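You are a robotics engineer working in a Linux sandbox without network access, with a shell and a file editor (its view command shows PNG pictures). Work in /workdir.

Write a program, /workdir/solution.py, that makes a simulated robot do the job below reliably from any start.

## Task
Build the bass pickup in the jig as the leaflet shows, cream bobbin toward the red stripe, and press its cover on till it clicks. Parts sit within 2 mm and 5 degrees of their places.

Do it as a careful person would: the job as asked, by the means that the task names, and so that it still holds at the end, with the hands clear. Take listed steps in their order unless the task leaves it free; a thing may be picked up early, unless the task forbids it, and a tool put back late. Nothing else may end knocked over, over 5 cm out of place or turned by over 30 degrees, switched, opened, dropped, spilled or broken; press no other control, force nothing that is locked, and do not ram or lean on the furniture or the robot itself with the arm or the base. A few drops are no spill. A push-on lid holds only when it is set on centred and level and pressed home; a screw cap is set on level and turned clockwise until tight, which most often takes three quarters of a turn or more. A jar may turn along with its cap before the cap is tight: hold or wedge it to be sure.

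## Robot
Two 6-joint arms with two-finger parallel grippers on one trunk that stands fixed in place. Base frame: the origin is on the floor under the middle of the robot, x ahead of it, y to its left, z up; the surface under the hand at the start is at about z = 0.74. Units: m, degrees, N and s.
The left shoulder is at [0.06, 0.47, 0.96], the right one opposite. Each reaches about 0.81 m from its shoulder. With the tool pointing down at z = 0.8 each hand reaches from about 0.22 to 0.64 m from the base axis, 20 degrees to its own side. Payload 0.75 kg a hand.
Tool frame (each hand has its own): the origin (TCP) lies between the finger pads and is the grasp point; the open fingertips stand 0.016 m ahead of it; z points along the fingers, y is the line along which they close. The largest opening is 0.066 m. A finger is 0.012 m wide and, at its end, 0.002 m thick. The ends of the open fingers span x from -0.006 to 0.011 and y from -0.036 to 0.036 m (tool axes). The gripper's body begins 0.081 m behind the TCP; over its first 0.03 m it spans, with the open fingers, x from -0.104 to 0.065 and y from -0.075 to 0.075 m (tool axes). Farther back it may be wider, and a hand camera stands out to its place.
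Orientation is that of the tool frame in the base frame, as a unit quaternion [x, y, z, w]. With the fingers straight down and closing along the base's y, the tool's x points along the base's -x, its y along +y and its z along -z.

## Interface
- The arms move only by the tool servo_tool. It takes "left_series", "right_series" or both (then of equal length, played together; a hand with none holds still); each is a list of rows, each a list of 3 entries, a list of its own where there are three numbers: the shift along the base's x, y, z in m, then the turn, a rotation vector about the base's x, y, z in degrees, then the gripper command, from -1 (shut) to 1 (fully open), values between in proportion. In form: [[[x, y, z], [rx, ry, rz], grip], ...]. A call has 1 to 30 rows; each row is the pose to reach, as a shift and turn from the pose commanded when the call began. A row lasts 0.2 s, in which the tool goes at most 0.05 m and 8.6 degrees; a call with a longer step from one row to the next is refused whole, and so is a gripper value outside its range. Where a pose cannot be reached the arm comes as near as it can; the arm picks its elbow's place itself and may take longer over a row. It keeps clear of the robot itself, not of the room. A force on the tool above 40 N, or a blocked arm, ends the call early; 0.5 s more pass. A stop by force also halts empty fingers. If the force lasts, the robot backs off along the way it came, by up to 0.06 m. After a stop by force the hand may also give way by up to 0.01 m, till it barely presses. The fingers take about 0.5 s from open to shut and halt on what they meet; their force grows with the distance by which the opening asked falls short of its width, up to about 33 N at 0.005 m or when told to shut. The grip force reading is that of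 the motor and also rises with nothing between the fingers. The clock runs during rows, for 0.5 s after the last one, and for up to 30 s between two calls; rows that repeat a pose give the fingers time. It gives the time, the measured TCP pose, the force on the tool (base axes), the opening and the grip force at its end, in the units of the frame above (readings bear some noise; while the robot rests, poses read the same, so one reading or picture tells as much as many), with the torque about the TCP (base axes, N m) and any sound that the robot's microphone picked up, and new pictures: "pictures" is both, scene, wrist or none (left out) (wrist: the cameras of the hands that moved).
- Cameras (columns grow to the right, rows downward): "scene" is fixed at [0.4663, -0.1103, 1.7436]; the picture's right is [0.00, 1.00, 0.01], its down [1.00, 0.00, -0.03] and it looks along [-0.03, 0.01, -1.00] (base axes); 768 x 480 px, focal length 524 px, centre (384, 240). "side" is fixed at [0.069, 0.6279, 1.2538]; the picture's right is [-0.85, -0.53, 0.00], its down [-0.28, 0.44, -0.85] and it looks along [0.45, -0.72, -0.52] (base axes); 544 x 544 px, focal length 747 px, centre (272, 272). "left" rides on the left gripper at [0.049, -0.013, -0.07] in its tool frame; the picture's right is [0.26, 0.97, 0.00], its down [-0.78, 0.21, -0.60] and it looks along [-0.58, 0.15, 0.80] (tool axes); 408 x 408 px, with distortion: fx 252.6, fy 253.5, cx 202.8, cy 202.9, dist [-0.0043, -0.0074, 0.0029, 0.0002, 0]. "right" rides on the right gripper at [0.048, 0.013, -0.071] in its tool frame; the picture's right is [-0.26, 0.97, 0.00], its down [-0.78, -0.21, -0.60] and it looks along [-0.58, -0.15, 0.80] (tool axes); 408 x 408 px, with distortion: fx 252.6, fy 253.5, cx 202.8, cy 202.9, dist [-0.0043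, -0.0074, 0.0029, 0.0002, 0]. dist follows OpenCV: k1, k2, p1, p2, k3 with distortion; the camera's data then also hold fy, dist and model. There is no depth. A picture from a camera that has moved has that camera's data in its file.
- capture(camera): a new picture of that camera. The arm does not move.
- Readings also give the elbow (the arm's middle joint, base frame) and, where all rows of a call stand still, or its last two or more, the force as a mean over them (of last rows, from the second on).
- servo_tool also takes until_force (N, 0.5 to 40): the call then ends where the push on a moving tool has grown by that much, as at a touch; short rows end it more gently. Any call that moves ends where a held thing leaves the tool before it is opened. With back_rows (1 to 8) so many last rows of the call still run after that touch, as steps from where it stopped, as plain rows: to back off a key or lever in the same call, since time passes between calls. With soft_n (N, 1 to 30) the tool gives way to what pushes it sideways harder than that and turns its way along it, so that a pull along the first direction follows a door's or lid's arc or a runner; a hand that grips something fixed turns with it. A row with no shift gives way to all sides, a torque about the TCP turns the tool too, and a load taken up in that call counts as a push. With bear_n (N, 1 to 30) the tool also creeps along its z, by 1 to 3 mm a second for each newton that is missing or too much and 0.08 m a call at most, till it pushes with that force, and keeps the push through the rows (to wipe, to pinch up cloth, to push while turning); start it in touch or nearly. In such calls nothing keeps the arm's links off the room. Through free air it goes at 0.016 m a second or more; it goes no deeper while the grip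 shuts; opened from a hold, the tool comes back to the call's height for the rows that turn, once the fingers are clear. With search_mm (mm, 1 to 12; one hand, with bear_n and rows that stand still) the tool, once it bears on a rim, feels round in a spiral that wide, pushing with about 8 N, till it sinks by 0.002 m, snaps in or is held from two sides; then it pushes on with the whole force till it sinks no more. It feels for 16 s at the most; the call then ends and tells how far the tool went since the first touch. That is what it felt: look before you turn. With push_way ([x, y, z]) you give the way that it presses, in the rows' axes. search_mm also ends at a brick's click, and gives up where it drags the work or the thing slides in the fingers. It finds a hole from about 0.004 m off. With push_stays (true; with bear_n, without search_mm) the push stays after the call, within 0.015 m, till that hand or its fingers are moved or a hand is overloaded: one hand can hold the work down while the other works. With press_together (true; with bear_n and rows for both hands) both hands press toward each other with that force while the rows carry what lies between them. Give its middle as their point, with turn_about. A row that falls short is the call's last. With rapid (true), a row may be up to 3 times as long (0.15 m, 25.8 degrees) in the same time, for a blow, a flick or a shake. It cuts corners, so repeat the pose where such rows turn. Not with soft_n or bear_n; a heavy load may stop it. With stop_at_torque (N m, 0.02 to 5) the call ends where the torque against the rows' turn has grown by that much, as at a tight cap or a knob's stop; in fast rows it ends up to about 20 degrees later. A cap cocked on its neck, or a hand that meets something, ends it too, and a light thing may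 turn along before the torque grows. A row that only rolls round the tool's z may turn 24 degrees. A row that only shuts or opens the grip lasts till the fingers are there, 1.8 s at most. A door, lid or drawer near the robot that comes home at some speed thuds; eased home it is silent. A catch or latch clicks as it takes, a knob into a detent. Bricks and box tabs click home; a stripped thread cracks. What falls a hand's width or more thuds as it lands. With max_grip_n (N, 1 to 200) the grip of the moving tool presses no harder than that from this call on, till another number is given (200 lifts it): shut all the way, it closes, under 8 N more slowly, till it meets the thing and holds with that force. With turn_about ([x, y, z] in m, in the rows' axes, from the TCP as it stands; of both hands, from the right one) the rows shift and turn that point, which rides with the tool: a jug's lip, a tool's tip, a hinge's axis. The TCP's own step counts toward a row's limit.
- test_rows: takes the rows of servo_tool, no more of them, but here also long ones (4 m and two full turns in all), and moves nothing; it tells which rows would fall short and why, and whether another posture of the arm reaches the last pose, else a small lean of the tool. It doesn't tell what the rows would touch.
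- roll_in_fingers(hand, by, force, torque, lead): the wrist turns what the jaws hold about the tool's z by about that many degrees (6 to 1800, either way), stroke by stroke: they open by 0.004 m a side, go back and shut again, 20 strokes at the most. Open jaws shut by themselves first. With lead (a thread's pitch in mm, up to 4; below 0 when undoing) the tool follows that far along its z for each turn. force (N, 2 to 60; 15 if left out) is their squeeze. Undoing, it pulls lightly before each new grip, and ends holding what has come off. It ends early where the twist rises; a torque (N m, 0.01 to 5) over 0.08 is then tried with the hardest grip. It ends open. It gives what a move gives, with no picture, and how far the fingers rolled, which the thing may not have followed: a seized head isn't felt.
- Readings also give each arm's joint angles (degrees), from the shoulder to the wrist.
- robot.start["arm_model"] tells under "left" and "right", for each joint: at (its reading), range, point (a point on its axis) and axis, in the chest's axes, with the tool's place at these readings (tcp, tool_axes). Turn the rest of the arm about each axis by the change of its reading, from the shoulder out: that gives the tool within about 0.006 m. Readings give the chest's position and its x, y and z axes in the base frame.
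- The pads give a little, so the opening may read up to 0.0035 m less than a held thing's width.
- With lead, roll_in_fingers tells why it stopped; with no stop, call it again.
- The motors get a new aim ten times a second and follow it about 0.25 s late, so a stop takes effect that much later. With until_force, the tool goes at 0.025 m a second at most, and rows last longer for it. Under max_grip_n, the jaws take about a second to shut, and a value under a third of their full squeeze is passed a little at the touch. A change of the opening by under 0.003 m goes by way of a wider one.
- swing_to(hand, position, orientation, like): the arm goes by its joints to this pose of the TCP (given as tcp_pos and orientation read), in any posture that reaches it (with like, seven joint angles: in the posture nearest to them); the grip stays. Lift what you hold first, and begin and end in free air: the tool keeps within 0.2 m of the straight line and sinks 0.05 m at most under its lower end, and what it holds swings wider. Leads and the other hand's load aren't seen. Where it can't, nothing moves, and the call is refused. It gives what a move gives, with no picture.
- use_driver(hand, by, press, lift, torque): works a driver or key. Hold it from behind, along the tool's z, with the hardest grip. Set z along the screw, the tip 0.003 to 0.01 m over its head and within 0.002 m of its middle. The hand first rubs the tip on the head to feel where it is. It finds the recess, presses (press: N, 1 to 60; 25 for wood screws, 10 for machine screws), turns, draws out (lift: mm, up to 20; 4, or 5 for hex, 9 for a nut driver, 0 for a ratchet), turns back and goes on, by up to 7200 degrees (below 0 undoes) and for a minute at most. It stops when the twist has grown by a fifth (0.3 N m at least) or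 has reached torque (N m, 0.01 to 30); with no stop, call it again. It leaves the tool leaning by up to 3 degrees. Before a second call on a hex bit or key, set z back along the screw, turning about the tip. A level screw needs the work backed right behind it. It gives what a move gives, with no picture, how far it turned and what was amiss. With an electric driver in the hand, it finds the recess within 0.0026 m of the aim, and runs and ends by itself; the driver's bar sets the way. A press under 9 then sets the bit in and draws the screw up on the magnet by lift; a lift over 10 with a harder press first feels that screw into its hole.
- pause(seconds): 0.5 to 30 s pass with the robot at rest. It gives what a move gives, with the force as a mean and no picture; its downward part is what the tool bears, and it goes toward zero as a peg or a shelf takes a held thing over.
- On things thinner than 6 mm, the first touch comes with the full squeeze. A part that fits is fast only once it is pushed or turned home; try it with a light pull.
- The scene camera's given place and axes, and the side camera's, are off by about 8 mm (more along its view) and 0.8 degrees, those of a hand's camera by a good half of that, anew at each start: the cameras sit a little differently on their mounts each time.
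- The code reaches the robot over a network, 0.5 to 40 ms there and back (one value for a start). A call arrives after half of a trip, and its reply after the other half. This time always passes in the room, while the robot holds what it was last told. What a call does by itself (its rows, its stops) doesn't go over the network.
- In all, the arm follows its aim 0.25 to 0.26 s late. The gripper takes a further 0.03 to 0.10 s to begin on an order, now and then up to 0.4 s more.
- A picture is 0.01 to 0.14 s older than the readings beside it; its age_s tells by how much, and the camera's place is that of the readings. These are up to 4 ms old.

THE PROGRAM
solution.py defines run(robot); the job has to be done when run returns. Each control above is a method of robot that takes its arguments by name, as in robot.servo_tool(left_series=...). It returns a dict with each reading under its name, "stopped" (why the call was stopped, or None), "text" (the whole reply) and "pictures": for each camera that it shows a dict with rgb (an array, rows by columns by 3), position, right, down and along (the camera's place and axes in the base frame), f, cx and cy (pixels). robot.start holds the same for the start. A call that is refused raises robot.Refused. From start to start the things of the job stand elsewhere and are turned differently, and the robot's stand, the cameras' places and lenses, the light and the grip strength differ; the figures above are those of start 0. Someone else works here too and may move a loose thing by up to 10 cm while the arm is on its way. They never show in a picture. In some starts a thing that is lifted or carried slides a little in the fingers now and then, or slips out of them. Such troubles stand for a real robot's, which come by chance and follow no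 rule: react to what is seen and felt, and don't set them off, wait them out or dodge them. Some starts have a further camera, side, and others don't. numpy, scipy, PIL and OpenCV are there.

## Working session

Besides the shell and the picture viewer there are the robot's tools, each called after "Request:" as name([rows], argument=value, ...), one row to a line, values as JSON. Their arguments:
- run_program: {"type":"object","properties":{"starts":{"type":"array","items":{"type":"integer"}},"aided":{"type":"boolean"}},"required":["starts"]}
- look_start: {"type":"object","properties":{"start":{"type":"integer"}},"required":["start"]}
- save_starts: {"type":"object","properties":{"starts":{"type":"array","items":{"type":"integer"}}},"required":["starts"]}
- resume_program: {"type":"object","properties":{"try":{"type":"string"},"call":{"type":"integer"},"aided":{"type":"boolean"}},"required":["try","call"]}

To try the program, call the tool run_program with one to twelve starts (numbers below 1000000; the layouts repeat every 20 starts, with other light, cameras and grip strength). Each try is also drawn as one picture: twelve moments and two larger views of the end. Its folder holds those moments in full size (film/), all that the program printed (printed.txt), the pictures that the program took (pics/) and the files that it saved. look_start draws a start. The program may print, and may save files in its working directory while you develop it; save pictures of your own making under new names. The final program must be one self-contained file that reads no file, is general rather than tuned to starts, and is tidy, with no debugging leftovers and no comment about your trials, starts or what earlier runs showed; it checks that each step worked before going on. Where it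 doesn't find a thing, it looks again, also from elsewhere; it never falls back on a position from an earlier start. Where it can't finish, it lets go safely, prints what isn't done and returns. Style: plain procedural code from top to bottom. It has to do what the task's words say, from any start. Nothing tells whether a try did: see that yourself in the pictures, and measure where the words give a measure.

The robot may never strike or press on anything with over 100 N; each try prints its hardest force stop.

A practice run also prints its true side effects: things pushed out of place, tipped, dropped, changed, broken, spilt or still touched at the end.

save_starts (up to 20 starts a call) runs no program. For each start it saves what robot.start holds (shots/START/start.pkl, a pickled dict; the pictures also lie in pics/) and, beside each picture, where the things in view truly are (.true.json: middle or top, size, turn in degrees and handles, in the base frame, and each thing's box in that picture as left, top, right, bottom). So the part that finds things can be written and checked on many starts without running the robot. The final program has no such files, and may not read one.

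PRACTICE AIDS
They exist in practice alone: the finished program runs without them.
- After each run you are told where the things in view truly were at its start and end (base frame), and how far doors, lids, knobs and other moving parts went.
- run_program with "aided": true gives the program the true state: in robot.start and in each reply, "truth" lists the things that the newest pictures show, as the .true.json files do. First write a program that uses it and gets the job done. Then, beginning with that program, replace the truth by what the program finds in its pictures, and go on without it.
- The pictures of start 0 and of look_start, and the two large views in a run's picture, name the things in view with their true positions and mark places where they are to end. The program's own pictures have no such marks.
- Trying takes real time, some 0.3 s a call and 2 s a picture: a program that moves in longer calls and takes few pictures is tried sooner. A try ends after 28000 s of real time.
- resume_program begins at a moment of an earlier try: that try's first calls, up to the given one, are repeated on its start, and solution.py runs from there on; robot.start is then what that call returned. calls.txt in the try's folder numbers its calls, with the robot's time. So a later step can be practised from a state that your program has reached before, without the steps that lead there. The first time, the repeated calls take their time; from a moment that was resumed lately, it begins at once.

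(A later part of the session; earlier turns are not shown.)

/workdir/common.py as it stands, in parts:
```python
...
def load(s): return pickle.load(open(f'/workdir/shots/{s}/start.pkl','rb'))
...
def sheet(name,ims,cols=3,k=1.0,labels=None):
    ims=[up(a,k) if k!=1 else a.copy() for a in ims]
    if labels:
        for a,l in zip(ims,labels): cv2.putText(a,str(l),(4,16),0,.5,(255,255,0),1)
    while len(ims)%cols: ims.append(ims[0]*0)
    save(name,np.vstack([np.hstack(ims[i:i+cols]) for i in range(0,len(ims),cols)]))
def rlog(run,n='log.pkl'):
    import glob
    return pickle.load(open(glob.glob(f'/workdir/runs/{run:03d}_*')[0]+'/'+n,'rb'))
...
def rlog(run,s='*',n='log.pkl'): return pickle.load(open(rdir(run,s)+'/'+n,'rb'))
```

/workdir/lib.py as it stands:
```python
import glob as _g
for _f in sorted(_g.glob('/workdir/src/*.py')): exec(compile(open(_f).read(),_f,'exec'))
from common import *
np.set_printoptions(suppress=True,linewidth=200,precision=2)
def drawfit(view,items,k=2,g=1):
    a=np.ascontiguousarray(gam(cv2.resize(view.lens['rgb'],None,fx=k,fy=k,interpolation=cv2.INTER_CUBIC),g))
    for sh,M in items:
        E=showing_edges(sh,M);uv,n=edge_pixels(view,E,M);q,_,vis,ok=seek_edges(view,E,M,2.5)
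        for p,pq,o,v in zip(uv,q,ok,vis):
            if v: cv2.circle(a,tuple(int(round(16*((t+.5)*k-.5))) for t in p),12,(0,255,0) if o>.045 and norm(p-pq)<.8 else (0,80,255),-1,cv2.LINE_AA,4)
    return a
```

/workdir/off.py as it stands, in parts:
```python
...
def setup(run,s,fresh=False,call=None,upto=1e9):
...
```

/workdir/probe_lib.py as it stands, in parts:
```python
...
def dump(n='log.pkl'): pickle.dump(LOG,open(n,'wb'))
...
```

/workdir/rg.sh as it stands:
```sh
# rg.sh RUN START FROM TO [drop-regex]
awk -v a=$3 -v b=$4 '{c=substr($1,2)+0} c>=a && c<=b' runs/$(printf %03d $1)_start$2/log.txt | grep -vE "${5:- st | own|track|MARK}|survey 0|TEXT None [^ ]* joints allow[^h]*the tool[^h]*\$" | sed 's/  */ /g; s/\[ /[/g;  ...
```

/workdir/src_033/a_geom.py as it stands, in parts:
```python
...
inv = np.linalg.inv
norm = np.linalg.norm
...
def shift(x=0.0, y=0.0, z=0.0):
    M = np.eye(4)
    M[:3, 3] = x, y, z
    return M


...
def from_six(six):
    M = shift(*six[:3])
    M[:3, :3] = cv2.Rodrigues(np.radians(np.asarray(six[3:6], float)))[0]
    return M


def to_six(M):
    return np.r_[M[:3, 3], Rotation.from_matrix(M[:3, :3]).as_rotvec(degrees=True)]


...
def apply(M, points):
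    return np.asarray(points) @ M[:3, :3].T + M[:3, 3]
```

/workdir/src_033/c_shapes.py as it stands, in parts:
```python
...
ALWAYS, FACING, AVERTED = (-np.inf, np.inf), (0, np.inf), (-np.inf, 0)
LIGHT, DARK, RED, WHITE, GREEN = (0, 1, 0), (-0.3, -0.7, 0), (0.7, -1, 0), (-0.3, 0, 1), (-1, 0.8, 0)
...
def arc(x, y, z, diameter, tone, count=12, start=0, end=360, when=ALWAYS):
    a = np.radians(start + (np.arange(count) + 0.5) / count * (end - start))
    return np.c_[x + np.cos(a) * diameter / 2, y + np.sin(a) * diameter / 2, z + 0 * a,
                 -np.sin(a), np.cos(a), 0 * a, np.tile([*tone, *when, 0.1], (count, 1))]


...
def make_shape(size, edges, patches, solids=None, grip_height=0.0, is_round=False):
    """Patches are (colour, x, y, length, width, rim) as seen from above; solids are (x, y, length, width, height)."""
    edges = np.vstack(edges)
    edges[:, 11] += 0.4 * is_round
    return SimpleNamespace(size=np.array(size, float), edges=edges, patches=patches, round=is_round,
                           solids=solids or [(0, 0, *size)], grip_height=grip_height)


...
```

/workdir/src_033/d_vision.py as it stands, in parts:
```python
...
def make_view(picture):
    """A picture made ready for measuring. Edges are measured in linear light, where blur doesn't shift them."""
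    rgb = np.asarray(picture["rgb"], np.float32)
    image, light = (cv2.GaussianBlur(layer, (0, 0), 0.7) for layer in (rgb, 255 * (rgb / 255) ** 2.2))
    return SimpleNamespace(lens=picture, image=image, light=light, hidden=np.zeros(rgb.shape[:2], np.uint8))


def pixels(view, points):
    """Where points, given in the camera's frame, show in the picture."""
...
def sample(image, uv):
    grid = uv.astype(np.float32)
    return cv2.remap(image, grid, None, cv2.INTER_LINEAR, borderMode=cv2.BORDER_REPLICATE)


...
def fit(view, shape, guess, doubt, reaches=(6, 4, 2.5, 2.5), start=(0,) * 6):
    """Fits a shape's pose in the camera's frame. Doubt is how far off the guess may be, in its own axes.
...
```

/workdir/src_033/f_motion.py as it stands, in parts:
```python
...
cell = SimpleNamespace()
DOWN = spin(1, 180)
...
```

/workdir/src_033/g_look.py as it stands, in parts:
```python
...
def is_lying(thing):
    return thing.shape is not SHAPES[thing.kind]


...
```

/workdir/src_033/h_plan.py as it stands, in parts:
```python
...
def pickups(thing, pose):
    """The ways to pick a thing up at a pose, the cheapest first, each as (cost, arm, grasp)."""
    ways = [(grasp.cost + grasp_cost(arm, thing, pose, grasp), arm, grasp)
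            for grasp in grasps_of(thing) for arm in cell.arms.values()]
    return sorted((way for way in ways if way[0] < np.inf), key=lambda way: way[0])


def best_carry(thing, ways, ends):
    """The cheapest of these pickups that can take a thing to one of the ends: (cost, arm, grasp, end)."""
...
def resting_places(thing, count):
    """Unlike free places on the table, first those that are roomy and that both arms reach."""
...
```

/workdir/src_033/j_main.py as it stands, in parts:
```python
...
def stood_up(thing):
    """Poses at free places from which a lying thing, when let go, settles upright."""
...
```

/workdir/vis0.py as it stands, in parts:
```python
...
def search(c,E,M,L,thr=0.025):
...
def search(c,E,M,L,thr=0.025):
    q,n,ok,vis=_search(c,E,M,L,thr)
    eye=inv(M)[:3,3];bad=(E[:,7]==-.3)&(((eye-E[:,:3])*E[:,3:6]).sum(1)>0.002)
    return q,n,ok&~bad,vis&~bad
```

```bash
cd /workdir && rm -f v/a.png; python sv.py 33 97 '196,204' 2 3 120,130,330,340; cat src/d_vision.py
```

```text
# ---------------------------------------------------------------- fitting edge models to pictures

def make_view(picture):
    """A picture made ready for measuring. Edges are measured in linear light, where blur doesn't shift them."""
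    rgb = np.asarray(picture["rgb"], np.float32)
    image, light = (cv2.GaussianBlur(layer, (0, 0), 0.7) for layer in (rgb, 255 * (rgb / 255) ** 2.2))
    return SimpleNamespace(lens=picture, image=image, light=light, hidden=np.zeros(rgb.shape[:2], np.uint8))


def pixels(view, points):
    """Where points, given in the camera's frame, show in the picture."""
    lens = view.lens
    depth = np.maximum(points[..., 2], 1.0)
    x, y = points[..., 0] / depth, points[..., 1] / depth
    if lens.get("dist") is not None:
        k1, k2, p1, p2, k3 = lens["dist"]
        r = np.minimum(x * x + y * y, 3)
        s = 1 + r * (k1 + r * (k2 + r * k3))
        x, y = (x * s + 2 * p1 * x * y + p2 * (r + 2 * x * x),
                y * s + p1 * (r + 2 * y * y) + 2 * p2 * x * y)
    return np.stack([lens["f"] * x + lens["cx"], lens.get("fy", lens["f"]) * y + lens["cy"]], -1) - 0.5


def sample(image, uv):
    grid = uv.astype(np.float32)
    return cv2.remap(image, grid, None, cv2.INTER_LINEAR, borderMode=cv2.BORDER_REPLICATE)


def in_sight(view, uv):
    rows, columns = view.hidden.shape
    u, v = np.rint(uv[..., 0]).astype(int), np.rint(uv[..., 1]).astype(int)
    inside = (u > 3) & (u < columns - 4) & (v > 3) & (v < rows - 4)
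    return inside & (view.hidden[v * inside, u * inside] == 0)


def behind(view, hulls, margin=4):
    """The view with all hidden that these convex bodies (corners in the camera's frame) cover."""
    hidden = view.hidden.copy()
    for corners in hulls:
        outline = cv2.convexHull(np.rint(np.clip(pixels(view, corners), -9000, 9000)).astype(np.int32))
        cv2.fillConvexPoly(hidden, outline, 1)
        cv2.polylines(hidden, [outline], True, 1, 2 * margin)
    return SimpleNamespace(**{**vars(view), "hidden": hidden})


def showing_edges(shape, M):
    """The edge samples of a shape that show, at pose M in the camera's frame."""
    edges = shape.edges
    ray = inv(M)[:3, 3] - edges[:, :3]
    slope = (ray[:, 0] * edges[:, 4] - ray[:, 1] * edges[:, 3]) / np.maximum(ray[:, 2], 1)
    return edges[(slope >= edges[:, 9]) & (slope < edges[:, 10])]


def edge_pixels(view, edges, M):
    """The samples' places in the picture and their outward normals."""
    uv = pixels(view, apply(M, edges[:, :3]))
    along = pixels(view, apply(M, edges[:, :3] + 0.1 * edges[:, 3:6])) - uv
    return uv, np.c_[-along[:, 1], along[:, 0]] / (norm(along, axis=1)[:, None] + 1e-9)


def seek_edges(view, edges, M, reach):
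    """Looks across each sample for a step of its tone: where, which way, whether seen, how strong."""
    uv, normal = edge_pixels(view, edges, M)
    steps = np.arange(-reach - 1, reach + 1.01, 0.5)
    across = uv[:, None] + steps[None, :, None] * normal[:, None]
    along = np.c_[-normal[:, 1], normal[:, 0]][:, None]
    profile = sum(sample(view.light, across + k * along) for k in (-1.5, -0.5, 0.5, 1.5)) / 4
    level = cv2.blur(profile, (13, 1), borderType=cv2.BORDER_REPLICATE)[:, 1:-1] + 6
    each, offset = np.arange(len(uv)), np.zeros(len(uv))
    for window in (reach, 1.0):
        change, tone = (profile[:, :-2] - profile[:, 2:]) / level, edges[:, None, 6:9]
        fall = np.where(tone.any(2), (change * tone).sum(2), 0.4 * norm(change, axis=2))
        before, at, after = fall[:, :-2], fall[:, 1:-1], fall[:, 2:]
        peaks = at * (at >= before) * (at > after)
        best = each, np.argmax(peaks * np.exp(-0.5 * ((steps[2:-2] - offset[:, None]) / window) ** 2), 1)
        offset = steps[2:-2][best[1]] + 0.25 * (before - after)[best] / np.minimum((before - 2 * at + after)[best], -1e-9)
        level = np.broadcast_to(level, profile[:, 2:].shape)[each, best[1] + 1][:, None]
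    seen = in_sight(view, uv)
    return uv + offset[:, None] * normal, normal, seen, peaks[best] * seen


def pixel_slopes(view, points, normal, M):
    """How far the points move along their normals for each small shift and turn of the shape."""
    motions = [np.tile(axis, (len(points), 1)) for axis in np.eye(3)]
    motions += [np.radians(np.cross(axis, points)) for axis in np.eye(3)]
    change = pixels(view, apply(M, points + 0.01 * np.array(motions))) - pixels(view, apply(M, points))
    return (change * normal).sum(2).T / 0.01


def fit(view, shape, guess, doubt, reaches=(6, 4, 2.5, 2.5), start=(0,) * 6):
    """Fits a shape's pose in the camera's frame. Doubt is how far off the guess may be, in its own axes.

    A seventh unknown takes up the pixels by which bright things seem to swell.
    """
    prior, values = np.diag(1 / np.square([*doubt, 0.5])), np.r_[start, 0.0]
    result = SimpleNamespace(pose=guess @ from_six(values))
    for reach in reaches:
        edges = showing_edges(shape, result.pose)
        spots, normal, seen, strength = seek_edges(view, edges, result.pose, reach)
        found = strength > 0.045
        edges, spots, normal = edges[found], spots[found], normal[found]
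        swell = np.sign(edges[:, 6:9].sum(1))
        slopes = np.c_[pixel_slopes(view, edges[:, :3], normal, result.pose), swell]
        noise = 0.5 + edges[:, 11] * view.lens["f"] / norm(guess[:3, 3])
        for spread in (reach, reach / 2, reach / 4, reach / 6, reach / 6):
            miss = ((spots - pixels(view, apply(result.pose, edges[:, :3]))) * normal).sum(1) - swell * values[6]
            weighted = slopes.T / (1 + (miss / np.maximum(spread, noise)) ** 2) ** 2 / noise ** 2
            weight = weighted @ slopes + prior
            values = values + np.linalg.solve(weight, weighted @ miss - prior @ values)
            result.pose = guess @ from_six(values)
    met = strength[found][abs(miss) < noise + 0.2]
    result.seen, result.found, result.off, result.spread = seen.sum(), len(met), values[:6], inv(weight)[:6, :6]
    result.share, result.merit = len(met) / (result.seen + 3), np.tanh(met / 0.15).sum() / (result.seen + 3)
    result.swell = values[6]  #DBG
    return result


def merit(match):
    return match.merit


def sweep(view, shape, guess, radius, yaws=(0,)):
    """The pose, in the plane of the guess and within the radius, at which the edges match best."""
    blurred = cv2.GaussianBlur(np.log(view.image + 25), (0, 0), 1.3)
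    usable = np.pad(1 - view.hidden[1:-1, 1:-1], 1)[..., None]
    rise_u, rise_v = (cv2.Sobel(blurred, -1, a, 1 - a) / 8 * usable for a in (1, 0))
    ticks = np.linspace(-radius, radius, 2 * min(int(radius * view.lens["f"] / norm(guess[:3, 3]) / 2), 30) + 3)
    offsets = np.array([(x, y, 0) for x in ticks for y in ticks])
    best, best_score = guess, -np.inf
    for yaw in yaws:
        M = guess @ spin(2, yaw)
        edges = showing_edges(shape, M)
        normal = edge_pixels(view, edges, M)[1]
        uv = pixels(view, apply(M, offsets[:, None] + edges[:, :3]))
        rise = ((sample(rise_u, uv) * normal[:, :1] + sample(rise_v, uv) * normal[:, 1:]) * edges[:, 6:9]).sum(2)
        score = np.tanh(-rise / 0.05).mean(1)
        if score.max() > best_score:
            best, best_score = M @ shift(*offsets[score.argmax()]), score.max()
    return best
```

View /workdir/v/a.png

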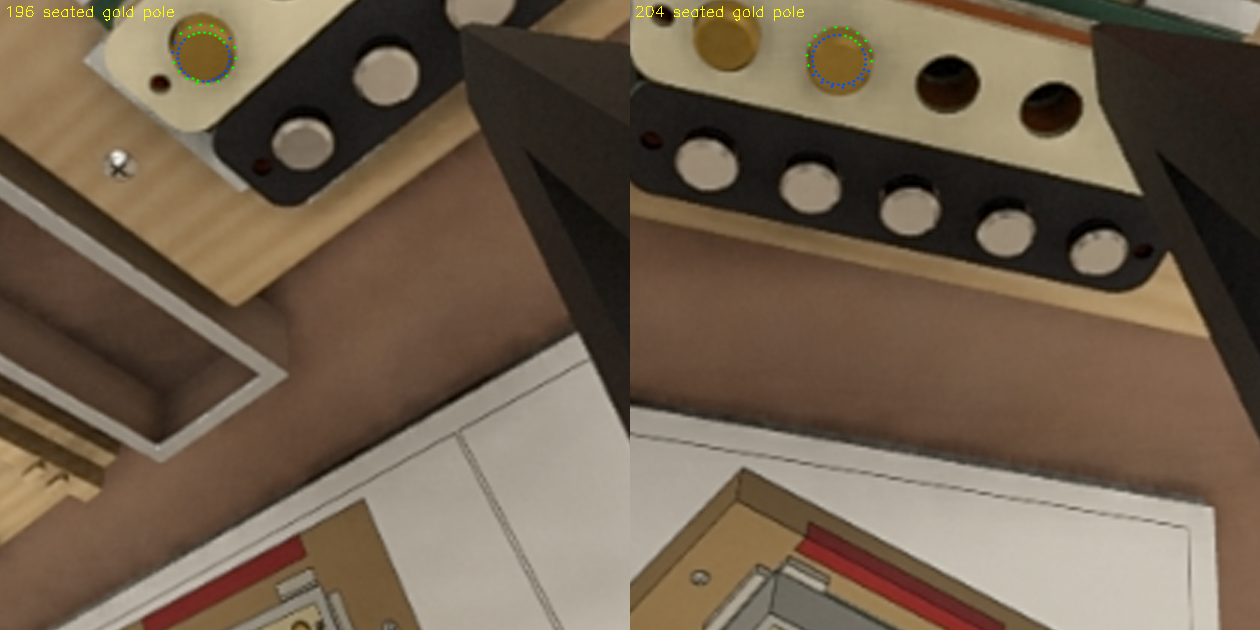

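```bash
cd /workdir && cat > t63.py <<'E'
from sv import *
import glob,pickle
out=[]
for d in sorted(glob.glob('runs/03[03]_start*'))+sorted(glob.glob('runs/02[6-9]_start*')):
    run,s=int(d[5:8]),d[14:]
    last=None
    try:
      for n,tag,lens,pose,hid,items,tr in rlog(run,s,'views.pkl'):
        if tag.startswith('seated') and 'pole' in tag:
            out.append((run,s,n,tag,lens,pose,hid,items[0][3]))
    except Exception as e: print(d,e)
offs={}
for d in glob.glob('runs/0[23]*_start*'):
    for l in open(d+'/log.txt'):
        m=re.search(r'#(\d+) seated \w+ pole (\d+)/(\d+) \[(.*)\]',l)
        if m: offs[int(d[5:8]),d[14:],int(m[1])]=(int(m[2]),np.array(m[4].split(),float))
out=[(*o,*offs[o[:3]]) for o in out if o[:3] in offs]
pickle.dump(out,open('seated.pkl','wb'));print(len(out))
E
python t63.py; grep -n "def drawfit" -A14 lib.py; grep -n "def sheet" -A8 lib.py; head -12 lib.py
```

```text
238
5:def drawfit(view,items,k=2,g=1):
6-    a=np.ascontiguousarray(gam(cv2.resize(view.lens['rgb'],None,fx=k,fy=k,interpolation=cv2.INTER_CUBIC),g))
7-    for sh,M in items:
8-        E=showing_edges(sh,M);uv,n=edge_pixels(view,E,M);q,_,vis,ok=seek_edges(view,E,M,2.5)
9-        for p,pq,o,v in zip(uv,q,ok,vis):
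10-            if v: cv2.circle(a,tuple(int(round(16*((t+.5)*k-.5))) for t in p),12,(0,255,0) if o>.045 and norm(p-pq)<.8 else (0,80,255),-1,cv2.LINE_AA,4)
11-    return a
import glob as _g
for _f in sorted(_g.glob('/workdir/src/*.py')): exec(compile(open(_f).read(),_f,'exec'))
from common import *
np.set_printoptions(suppress=True,linewidth=200,precision=2)
def drawfit(view,items,k=2,g=1):
    a=np.ascontiguousarray(gam(cv2.resize(view.lens['rgb'],None,fx=k,fy=k,interpolation=cv2.INTER_CUBIC),g))
    for sh,M in items:
        E=showing_edges(sh,M);uv,n=edge_pixels(view,E,M);q,_,vis,ok=seek_edges(view,E,M,2.5)
        for p,pq,o,v in zip(uv,q,ok,vis):
            if v: cv2.circle(a,tuple(int(round(16*((t+.5)*k-.5))) for t in p),12,(0,255,0) if o>.045 and norm(p-pq)<.8 else (0,80,255),-1,cv2.LINE_AA,4)
    return a
```

```bash
cd /workdir && cat > t64.py <<'E'
from lib import *
import pickle
D=pickle.load(open('seated.pkl','rb'))
def seated_shape(top,foot):
    return make_shape((9.5,9.5,23.5),[arc(0,0,23,9.0,top,30,when=AVERTED),foot],[],is_round=True)
S={'gold':seated_shape((1,0,-1),arc(0,0,19,9.7,(1,0,-1),30,when=FACING)),
   'silver':seated_shape(LIGHT,arc(0,0,23,9.0,LIGHT,30,when=FACING))}
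res={'gold':[],'silver':[]};cnt={}
ims=[];labs=[]
for run,s,n,tag,lens,pose,hid,M,found,off in D:
    v=make_view(lens);v.hidden=np.unpackbits(hid)[:v.hidden.size].reshape(v.hidden.shape)
    k=tag.split()[1];G=M@inv(from_six(off));i=cnt[run,s,k]=cnt.get((run,s,k),-1)+1
    def meas(G):
        m=fit(v,S[k],G,(0.4,0.4,3,.01,.01,.01),(5,3,2))
        disc=np.vstack([arc(0,0,23,d,LIGHT,10) for d in (2,4.5)])[:,:3]
        c=sample(v.light,pixels(v,apply(G,disc))[None])[0]
        ring=np.array([(x,y,19) for x in (-8.4,8.4) for y in (-7,-5,5,7)])
        r=np.median(sample(v.light,pixels(v,apply(G,ring))[None])[0],0)
        return m,[m.share,norm(m.off[:2]),m.off[2],np.percentile(c[:,0],25)/r[0]]
    m,a=meas(G);e=meas(G@shift(16.85))[1] if i<4 else [np.nan]*4
    res[k].append(a+e)
    if a[0]<.6 or abs(a[2])>1.5: ims.append((v,S[k],m.pose));labs.append(f'{run} {s} {n} {np.round(a,1)}')
for k in res:
    print(k,len(res[k]));print(np.nanpercentile(res[k],[0,2,10,50,90,98,100],axis=0))
out=[]
for v,sh,P in ims[:18]:
    u=(pixels(v,apply(P,(0,0,22)))*4).astype(int);im=np.pad(drawfit(v,[(sh,P)],4,.75),((120,120),(120,120),(0,0)));out.append(im[u[1]:u[1]+240,u[0]:u[0]+240])
print(labs)
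if out: sheet('a',out,6,1,labs)
E
rm -f v/a.png; python t64.py
```

```text
gold 112
[[ 0.53  0.04 -1.4   0.06  0.    0.   -2.22  0.  ]
 [ 0.7   0.04 -0.65  0.1   0.    0.   -1.63  0.  ]
 [ 0.79  0.1  -0.25  0.19  0.    0.   -1.02  0.  ]
 [ 0.91  0.2   0.59  0.75  0.    0.    0.    0.  ]
 [ 0.91  0.34  1.52  2.5   0.03  0.07  0.    0.01]
 [ 0.91  0.4   1.96  2.72  0.12  0.11  0.38  0.01]
 [ 0.91  0.42  2.86  2.82  0.24  0.14  2.04  0.01]]
silver 126
[[ 0.    0.   -3.94  0.    0.    0.   -2.19  0.  ]
 [ 0.8   0.01 -2.62  1.85  0.    0.    0.    0.  ]
 [ 0.88  0.06 -1.9   4.47  0.    0.    0.    0.  ]
 [ 0.91  0.17 -0.88 17.87  0.    0.    0.    0.02]
 [ 0.91  0.4   0.39 42.87  0.    0.04  0.    0.1 ]
 [ 0.91  0.66  0.85 72.66  0.09  0.2   3.21  0.16]
 [ 0.91  0.91  1.05 90.49  0.18  0.45  3.74  0.21]]
['30 40 211 [ 0.9  0.3 -3.9 44.6]', '30 44 159 [ 0.9  0.1 -1.9 20.5]', '30 46 168 [ 0.9  0.1 -1.7 24.3]', '30 46 216 [0.9 0.1 1.5 2.5]', '30 47 181 [ 0.9  0.2 -1.7  6.8]', '30 52 160 [ 0.9  0.5 -1.7 75.2]', '30 52 232 [0.8 0.4 2.9 1.2]', '30 56 162 [ 0.9  0.  -1.6 19.8]', '33 80 176 [ 0.9  0.3 -2.5 30.9]', '33 80 214 [ 0.9  0.1 -3.6 18.2]', '33 83 190 [ 0.9  0.3 -1.5 45.7]', '33 83 206 [ 0.9  0.1 -2.4 41.3]', '33 83 222 [0.9 0.  2.1 2.1]', '33 84 161 [ 0.9  0.2 -1.9 27. ]', '33 84 177 [ 0.9  0.1 -1.9 21.7]', '33 84 204 [0.9 0.1 1.7 0.2]', '33 86 241 [0.8 0.4 1.8 2. ]', '33 86 249 [0.9 0.2 1.8 2.1]', '33 87 187 [ 0.9  0.1 -1.9 17.2]', '33 88 188 [ 0.9  0.1 -2.  47.1]', '33 88 226 [0.8 0.2 1.6 2.6]', '33 91 238 [0.8 0.1 1.9 2. ]', '33 96 191 [ 0.9  0.1 -1.5 16.2]', '33 97 180 [ 0.9  0.3 -2.3 30.2]', '33 97 188 [ 0.9  0.1 -2.7 28.6]', '33 97 334 [ 0.5  0.1 -0.3  0.6]', '33 98 214 [ 0.9  0.1 -2.  41.9]', '33 98 277 [0.9 0.2 1.5 0.2]', '33 98 306 [0.7 0.4 1.7 0.1]', '27 0 318 [0.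 0. 0. 0.]', '27 2 210 [0.9 0.4 1.7 0.3]', '27 8 148 [ 0.8  0.2 -2.1 25.9]', '27 8 183 [0.9 0.1 1.6 0.2]', '27 8 199 [0.9 0.4 2.  2.7]', '29 3 95 [ 0.9  0.3 -1.7 48. ]', '29 3 111 [ 0.9  0.1 -2.1 45.4]']
```

```bash
cd /workdir && cat off.py; W=200 ./rg.sh 33 87 485 532 ' st |MARK|own|track|spotted' | head -8;  W=200 ./rg.sh 33 87 670 740 ' st |MARK|own|track|spotted'; ls runs/033_start87/state*; grep -n "dbg_mark" -A10 dbg.py | head -30
```

```text
from sv import *
import glob as _g
def setup(run,s,fresh=False,call=None,upto=1e9):
    fs=sorted(_g.glob(rdir(run,s)+'/state*.pkl'),key=lambda f:int(f.split('state')[-1][:-4]))
    vars(cell).update(pickle.load(open(fs[0] if call is None else rdir(run,s)+f'/state{call}.pkl','rb')))
    for t in cell.things: t.shape=LYING[t.kind] if t.shape.size[2]!=SHAPES[t.kind].size[2] else SHAPES[t.kind]
    vars(cell).update(misses=[],troubles=0,chance=np.random.default_rng(0))
    if fresh: vars(cell).update(arms={h:make_arm(h) for h in('left','right')},things=[],built=[],ground=MAP[...,0]<640,sides=(-450,300),leaflet=flat(650,0,TABLE))
    if isinstance(cell.leaflet, tuple): cell.leaflet = flat(cell.leaflet[0], cell.leaflet[2] - 214, TABLE)
    V=views(run,s,upto)
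    for v in V.values(): v.arm=cell.arms[v.hand];vars(v.arm).setdefault("joints",v.joints);v.width=v.reply[v.hand+'_width']*1000
    return V
def uniq(V,pat):
    out={}
    for v in V.values():
        if re.match(pat,v.tag): out.setdefault(v.reply['time'] if v.tag not in('fingers','survey','cal') else v.joints.tobytes(),v)
    return list(out.values())
import lib
for k in ('dbg_fit','dbg_survey','dbg_print','dbg_cal','dbg_mark','dbg_spotted','dbg_detour','dbg_glide'): setattr(lib,k,lambda *a:0)
488 #166 seated silver pole 30/48 [-0.57 0.48 0 0. 0 0.]
488 result 0.7423697409014184 0.0033559690925077943 False
488 plan silver pole 0.6 right [6. 0 29. 0 10. 0.] [538. -157. 761. 0 0 135.] True
492 #167 locate silver pole 0/30 [4.96 -3.93 0 0 0 -0.]
492 TROUBLE the silver pole isn't where it was
531 survey silv-0(348,158,-0):0.90 silv-0(482,-28,-0):0.89 silv-0(382,-113,-0):0.89 Lsilv-0(383,-22,31):0.88
531 plan silver pole 1.0 right [-3. -5. 29. 10. 6. -120.] [538. -157. 761. 0 0 -105.] True
672 #203 seated silver pole 37/48 [-0.1 0.21 0 0 0 -0.]
672 result 0.23549799617055725 -0.001741824816324951 False
681 survey Lsilv-0(383,-22,31):0.78
681 TROUBLE no hand can get at the silver pole
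718 survey Lsilv0(383,-22,31):0.87
728 survey Lsilv-0(383,-22,31):0.74
728 TROUBLE no hand can get at the silver pole
runs/033_start87/state116.pkl
runs/033_start87/state1207.pkl
runs/033_start87/state166.pkl
runs/033_start87/state211.pkl
runs/033_start87/state258.pkl
runs/033_start87/state305.pkl
runs/033_start87/state332.pkl
runs/033_start87/state396.pkl
runs/033_start87/state430.pkl
runs/033_start87/state488.pkl
runs/033_start87/state531.pkl
runs/033_start87/state583.pkl
runs/033_start87/state628.pkl
runs/033_start87/state76.pkl
36:def dbg_mark(tag):
37-    dbg_print('MARK', tag)
38-    pickle.dump({k: v for k, v in vars(cell).items() if k not in ('robot', 'reply')}, open(f'state{_D.calls}.pkl', 'wb'))
39-def dbg_resume():
40-    if not DBG_STATE or cell.reply['time'] < 1: return False
41-    vars(cell).update(pickle.loads(zlib.decompress(base64.b64decode(DBG_STATE))))
42-    for t in cell.things: t.shape = LYING[t.kind] if t.shape.size[2] != SHAPES[t.kind].size[2] else SHAPES[t.kind]
43-    vars(cell).setdefault('front', 265)
44-    if isinstance(cell.leaflet, tuple): cell.leaflet = flat(cell.leaflet[0], cell.leaflet[2] - 214, TABLE)
45-    for t in cell.things: vars(t).setdefault('sure', 'pole' not in t.kind or (t.shape.round and t.score > 0.8))
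46-    for a in cell.arms.values():
--
62:    dbg_mark('end')
63-    pickle.dump(_D.views, open('views.pkl', 'wb')); pickle.dump(_D.steer, open('steer.pkl', 'wb'))
```

```bash
cd /workdir && cat > t65.py <<'E'
from off import *
import time
V=setup(33,87,call=1207,upto=207)
for t in cell.things: print(t.kind,t.state,to_six(t.pose)[[0,1,2,5]].round(),is_lying(t))
t=[t for t in cell.things if is_lying(t)][0]
for tr in (0,2):
    cell.troubles=tr
    w=pickups(t,t.pose);print(len(w),[(round(c,1),a.hand,to_six(g.pose@DOWN).round()) for c,a,g in w[:4]])
    print([to_six(p)[:2] for p in resting_places(t,4)], best_carry(t,w,stood_up(t))[0])
ims=[drawfit(V[n],V[n].items,1.5,.75) for n in (167,204,206)];sheet('a',ims,3,1,['167','204','206'])
E
rm -f v/a.png; python t65.py
```

```text
jig fixed [ 526. -140.  741.   90.] False
holder fixed [417.  70. 740.  90.] False
cover loose [ 584. -360.  740.   89.] False
base plate built [ 526. -140.  759.   90.] False
spacer built [ 545. -140.  761.   90.] False
spacer built [ 508. -140.  760.   90.] False
ferrite bar built [ 526. -141.  761.   90.] False
black bobbin built [ 537. -139.  767.   90.] False
silver pole built [ 537. -174.  761.   90.] False
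gold pole loose [ 557. -269.  740.   -0.] False
gold pole loose [535. 130. 740.   0.] False
gold pole loose [524.  33. 740.  -0.] False
gold pole loose [392. 184. 740.  -0.] False
gold pole loose [435. -45. 740.  -0.] False
cream bobbin built [ 515. -139.  767.   90.] False
silver pole built [ 537. -123.  761.   90.] False
silver pole built [ 537. -157.  761.   90.] False
silver pole built [ 537. -140.  761.   90.] False
rack loose [ 448. -354.  740.   10.] False
silver pole loose [383. -22. 740.  30.] True
0 []
[array([360.,   0.]), array([360., -50.]), array([380., -50.]), array([370., -50.])] inf
0 []
[array([360.,   0.]), array([360., -50.]), array([380., -50.]), array([370., -50.])] inf
```

View /workdir/v/a.png

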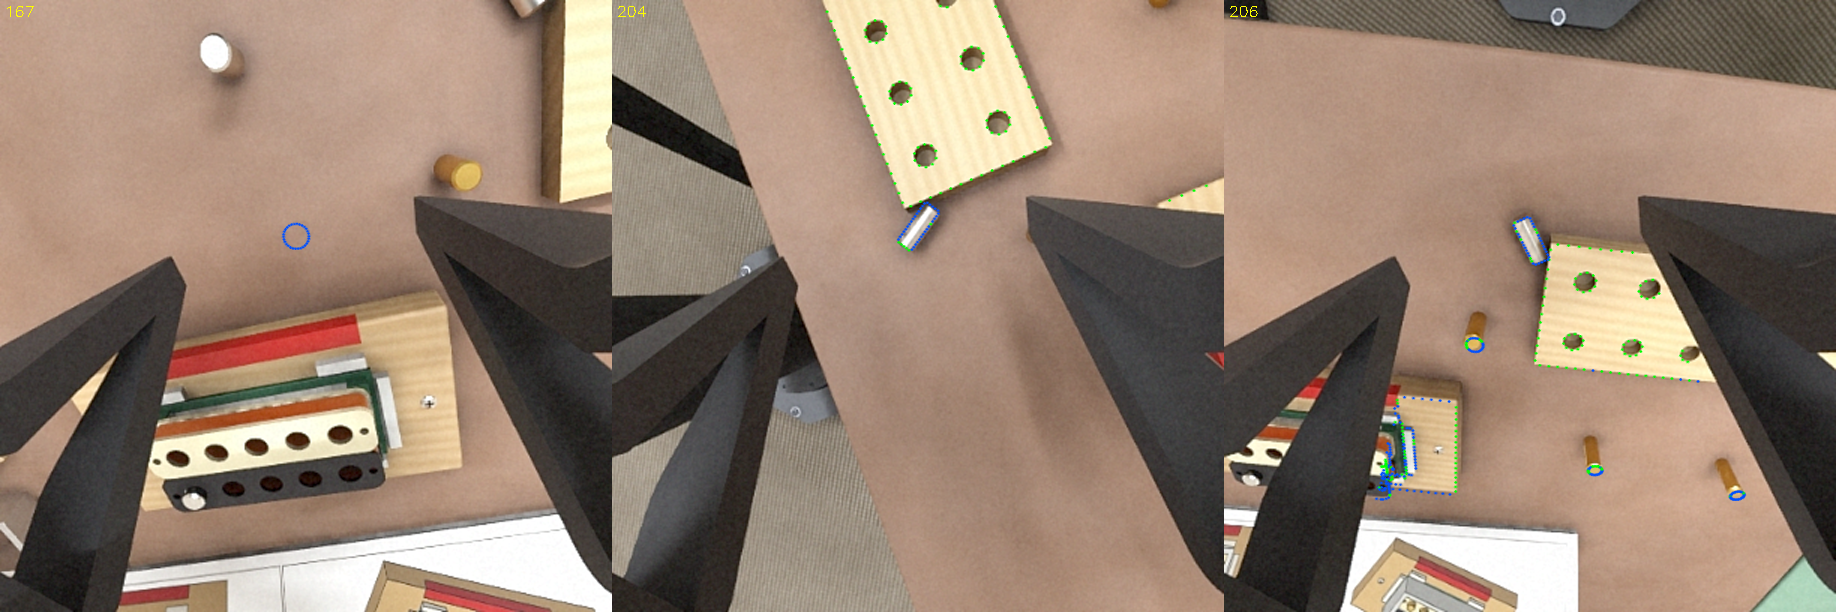

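```bash
cd /workdir && F=' st |MARK|own|track|spotted|slide|hold|fresh|peck|result'; W=170 ./rg.sh 32 79 440 615 "$F"; echo; W=170 ./rg.sh 32 61 490 600 "$F"; echo; W=170 ./rg.sh 32 66 640 800 "$F"; cat > t65.py <<'E'
from off import *
for s,c in ((79,612),(61,577),(66,798)):
    V=setup(32,s,call=c,upto=0);print(s)
    for t in cell.things:
        if t.kind in('jig','rack','spacer','cover'): print('  ',t.kind,t.state,to_six(t.pose)[[0,1,2,5]].round(),is_lying(t))
E
python t65.py
```

```text
454 #172 seated spacer 96/96 [0.39 -0.18 0 0 -0.07 -0.03]
455 TROUBLE no hand can get at the spacer
495 survey spac0(478,-263,63):0.96
495 TROUBLE no hand can get at the spacer
534 survey spac0(478,-263,63):0.83
534 TROUBLE no hand can get at the spacer
573 survey spac0(478,-263,63):0.94
573 TROUBLE no hand can get at the spacer
612 survey rack-0(412,-231,153):0.89 spac14(478,-264,63):0.98
612 plan spacer 3.3 right [-5. 0 16. -11. 0 180.] [461. -41. 760. 0 0. 90.] True
615 #221 locate spacer 96/96 [0.36 -0.2 -0.35 -0.01 -0.04 0.]

496 DROP 0.1 -23 [447.36 -217.06 787.69]
496 TROUBLE test drop
537 survey spac-0(351,-174,-2):0.91
537 TROUBLE no hand can get at the spacer
577 survey Lspac-0(444,-198,74):0.94
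577 plan spacer 12.2 right [24. 0 16. 0 0 0.] [372. -264. 754. 0 0 105.] False
581 #208 locate spacer 74/74 [-1.74 0.61 10.98 -0.75 14.15 -0.1]
588 gripped 4.8999999999999995 32.8 [0.17 0.77 -0.78 0.13 -0.04 0.12]
597 plan spacer 1.3 right [-3. -8. 11. 0 -66. 167.] [297. -100. 745. -55. 55. -77.] True

654 #224 seated spacer 96/96 [-2.86 -0.49 1.92 0 0.33 0.67]
654 TROUBLE the spacer doesn't sit right
655 plan spacer 2.8 right [-5. 0 16. -11. 0 180.] [454. -94. 760. 0 0 90.] True
659 #225 locate spacer 91/96 [1.72 2.18 -7.99 -0.03 -0.43 -1.25]
677 TROUBLE something is in the way of the spacer
719 survey spac0(599,-417,42):0.86
719 TROUBLE no hand can get at the spacer
759 survey rack-0(470,-253,173):0.89 spac-0(607,-411,42):0.83
759 TROUBLE no hand can get at the spacer
798 survey rack-0(470,-253,173):0.90 spac26(453,-98,90):0.77
798 plan spacer 2.8 right [5. 0 16. 0 7. 0.] [454. -94. 760. 0 0 -90.] True
79
   jig fixed [479. -41. 740.  90.] False
   cover loose [ 553. -264.  740.   91.] False
   spacer built [498. -41. 760.  90.] False
   rack loose [ 412. -231.  740.  153.] False
   spacer loose [ 478. -264.  754.   63.] False
61
   jig fixed [479. -40. 740.  90.] False
   cover loose [ 364. -155.  740.   -2.] False
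   rack loose [ 420. -252.  740.   15.] False
   spacer built [498. -40. 760.  90.] False
   spacer loose [ 444. -198.  740.   74.] True
66
   jig fixed [472. -94. 740.  90.] False
   cover loose [ 584. -393.  740.   42.] False
   spacer built [491. -94. 760.  90.] False
   rack loose [ 470. -253.  740.  173.] False
   spacer loose [453. -98. 766.  90.] False
```

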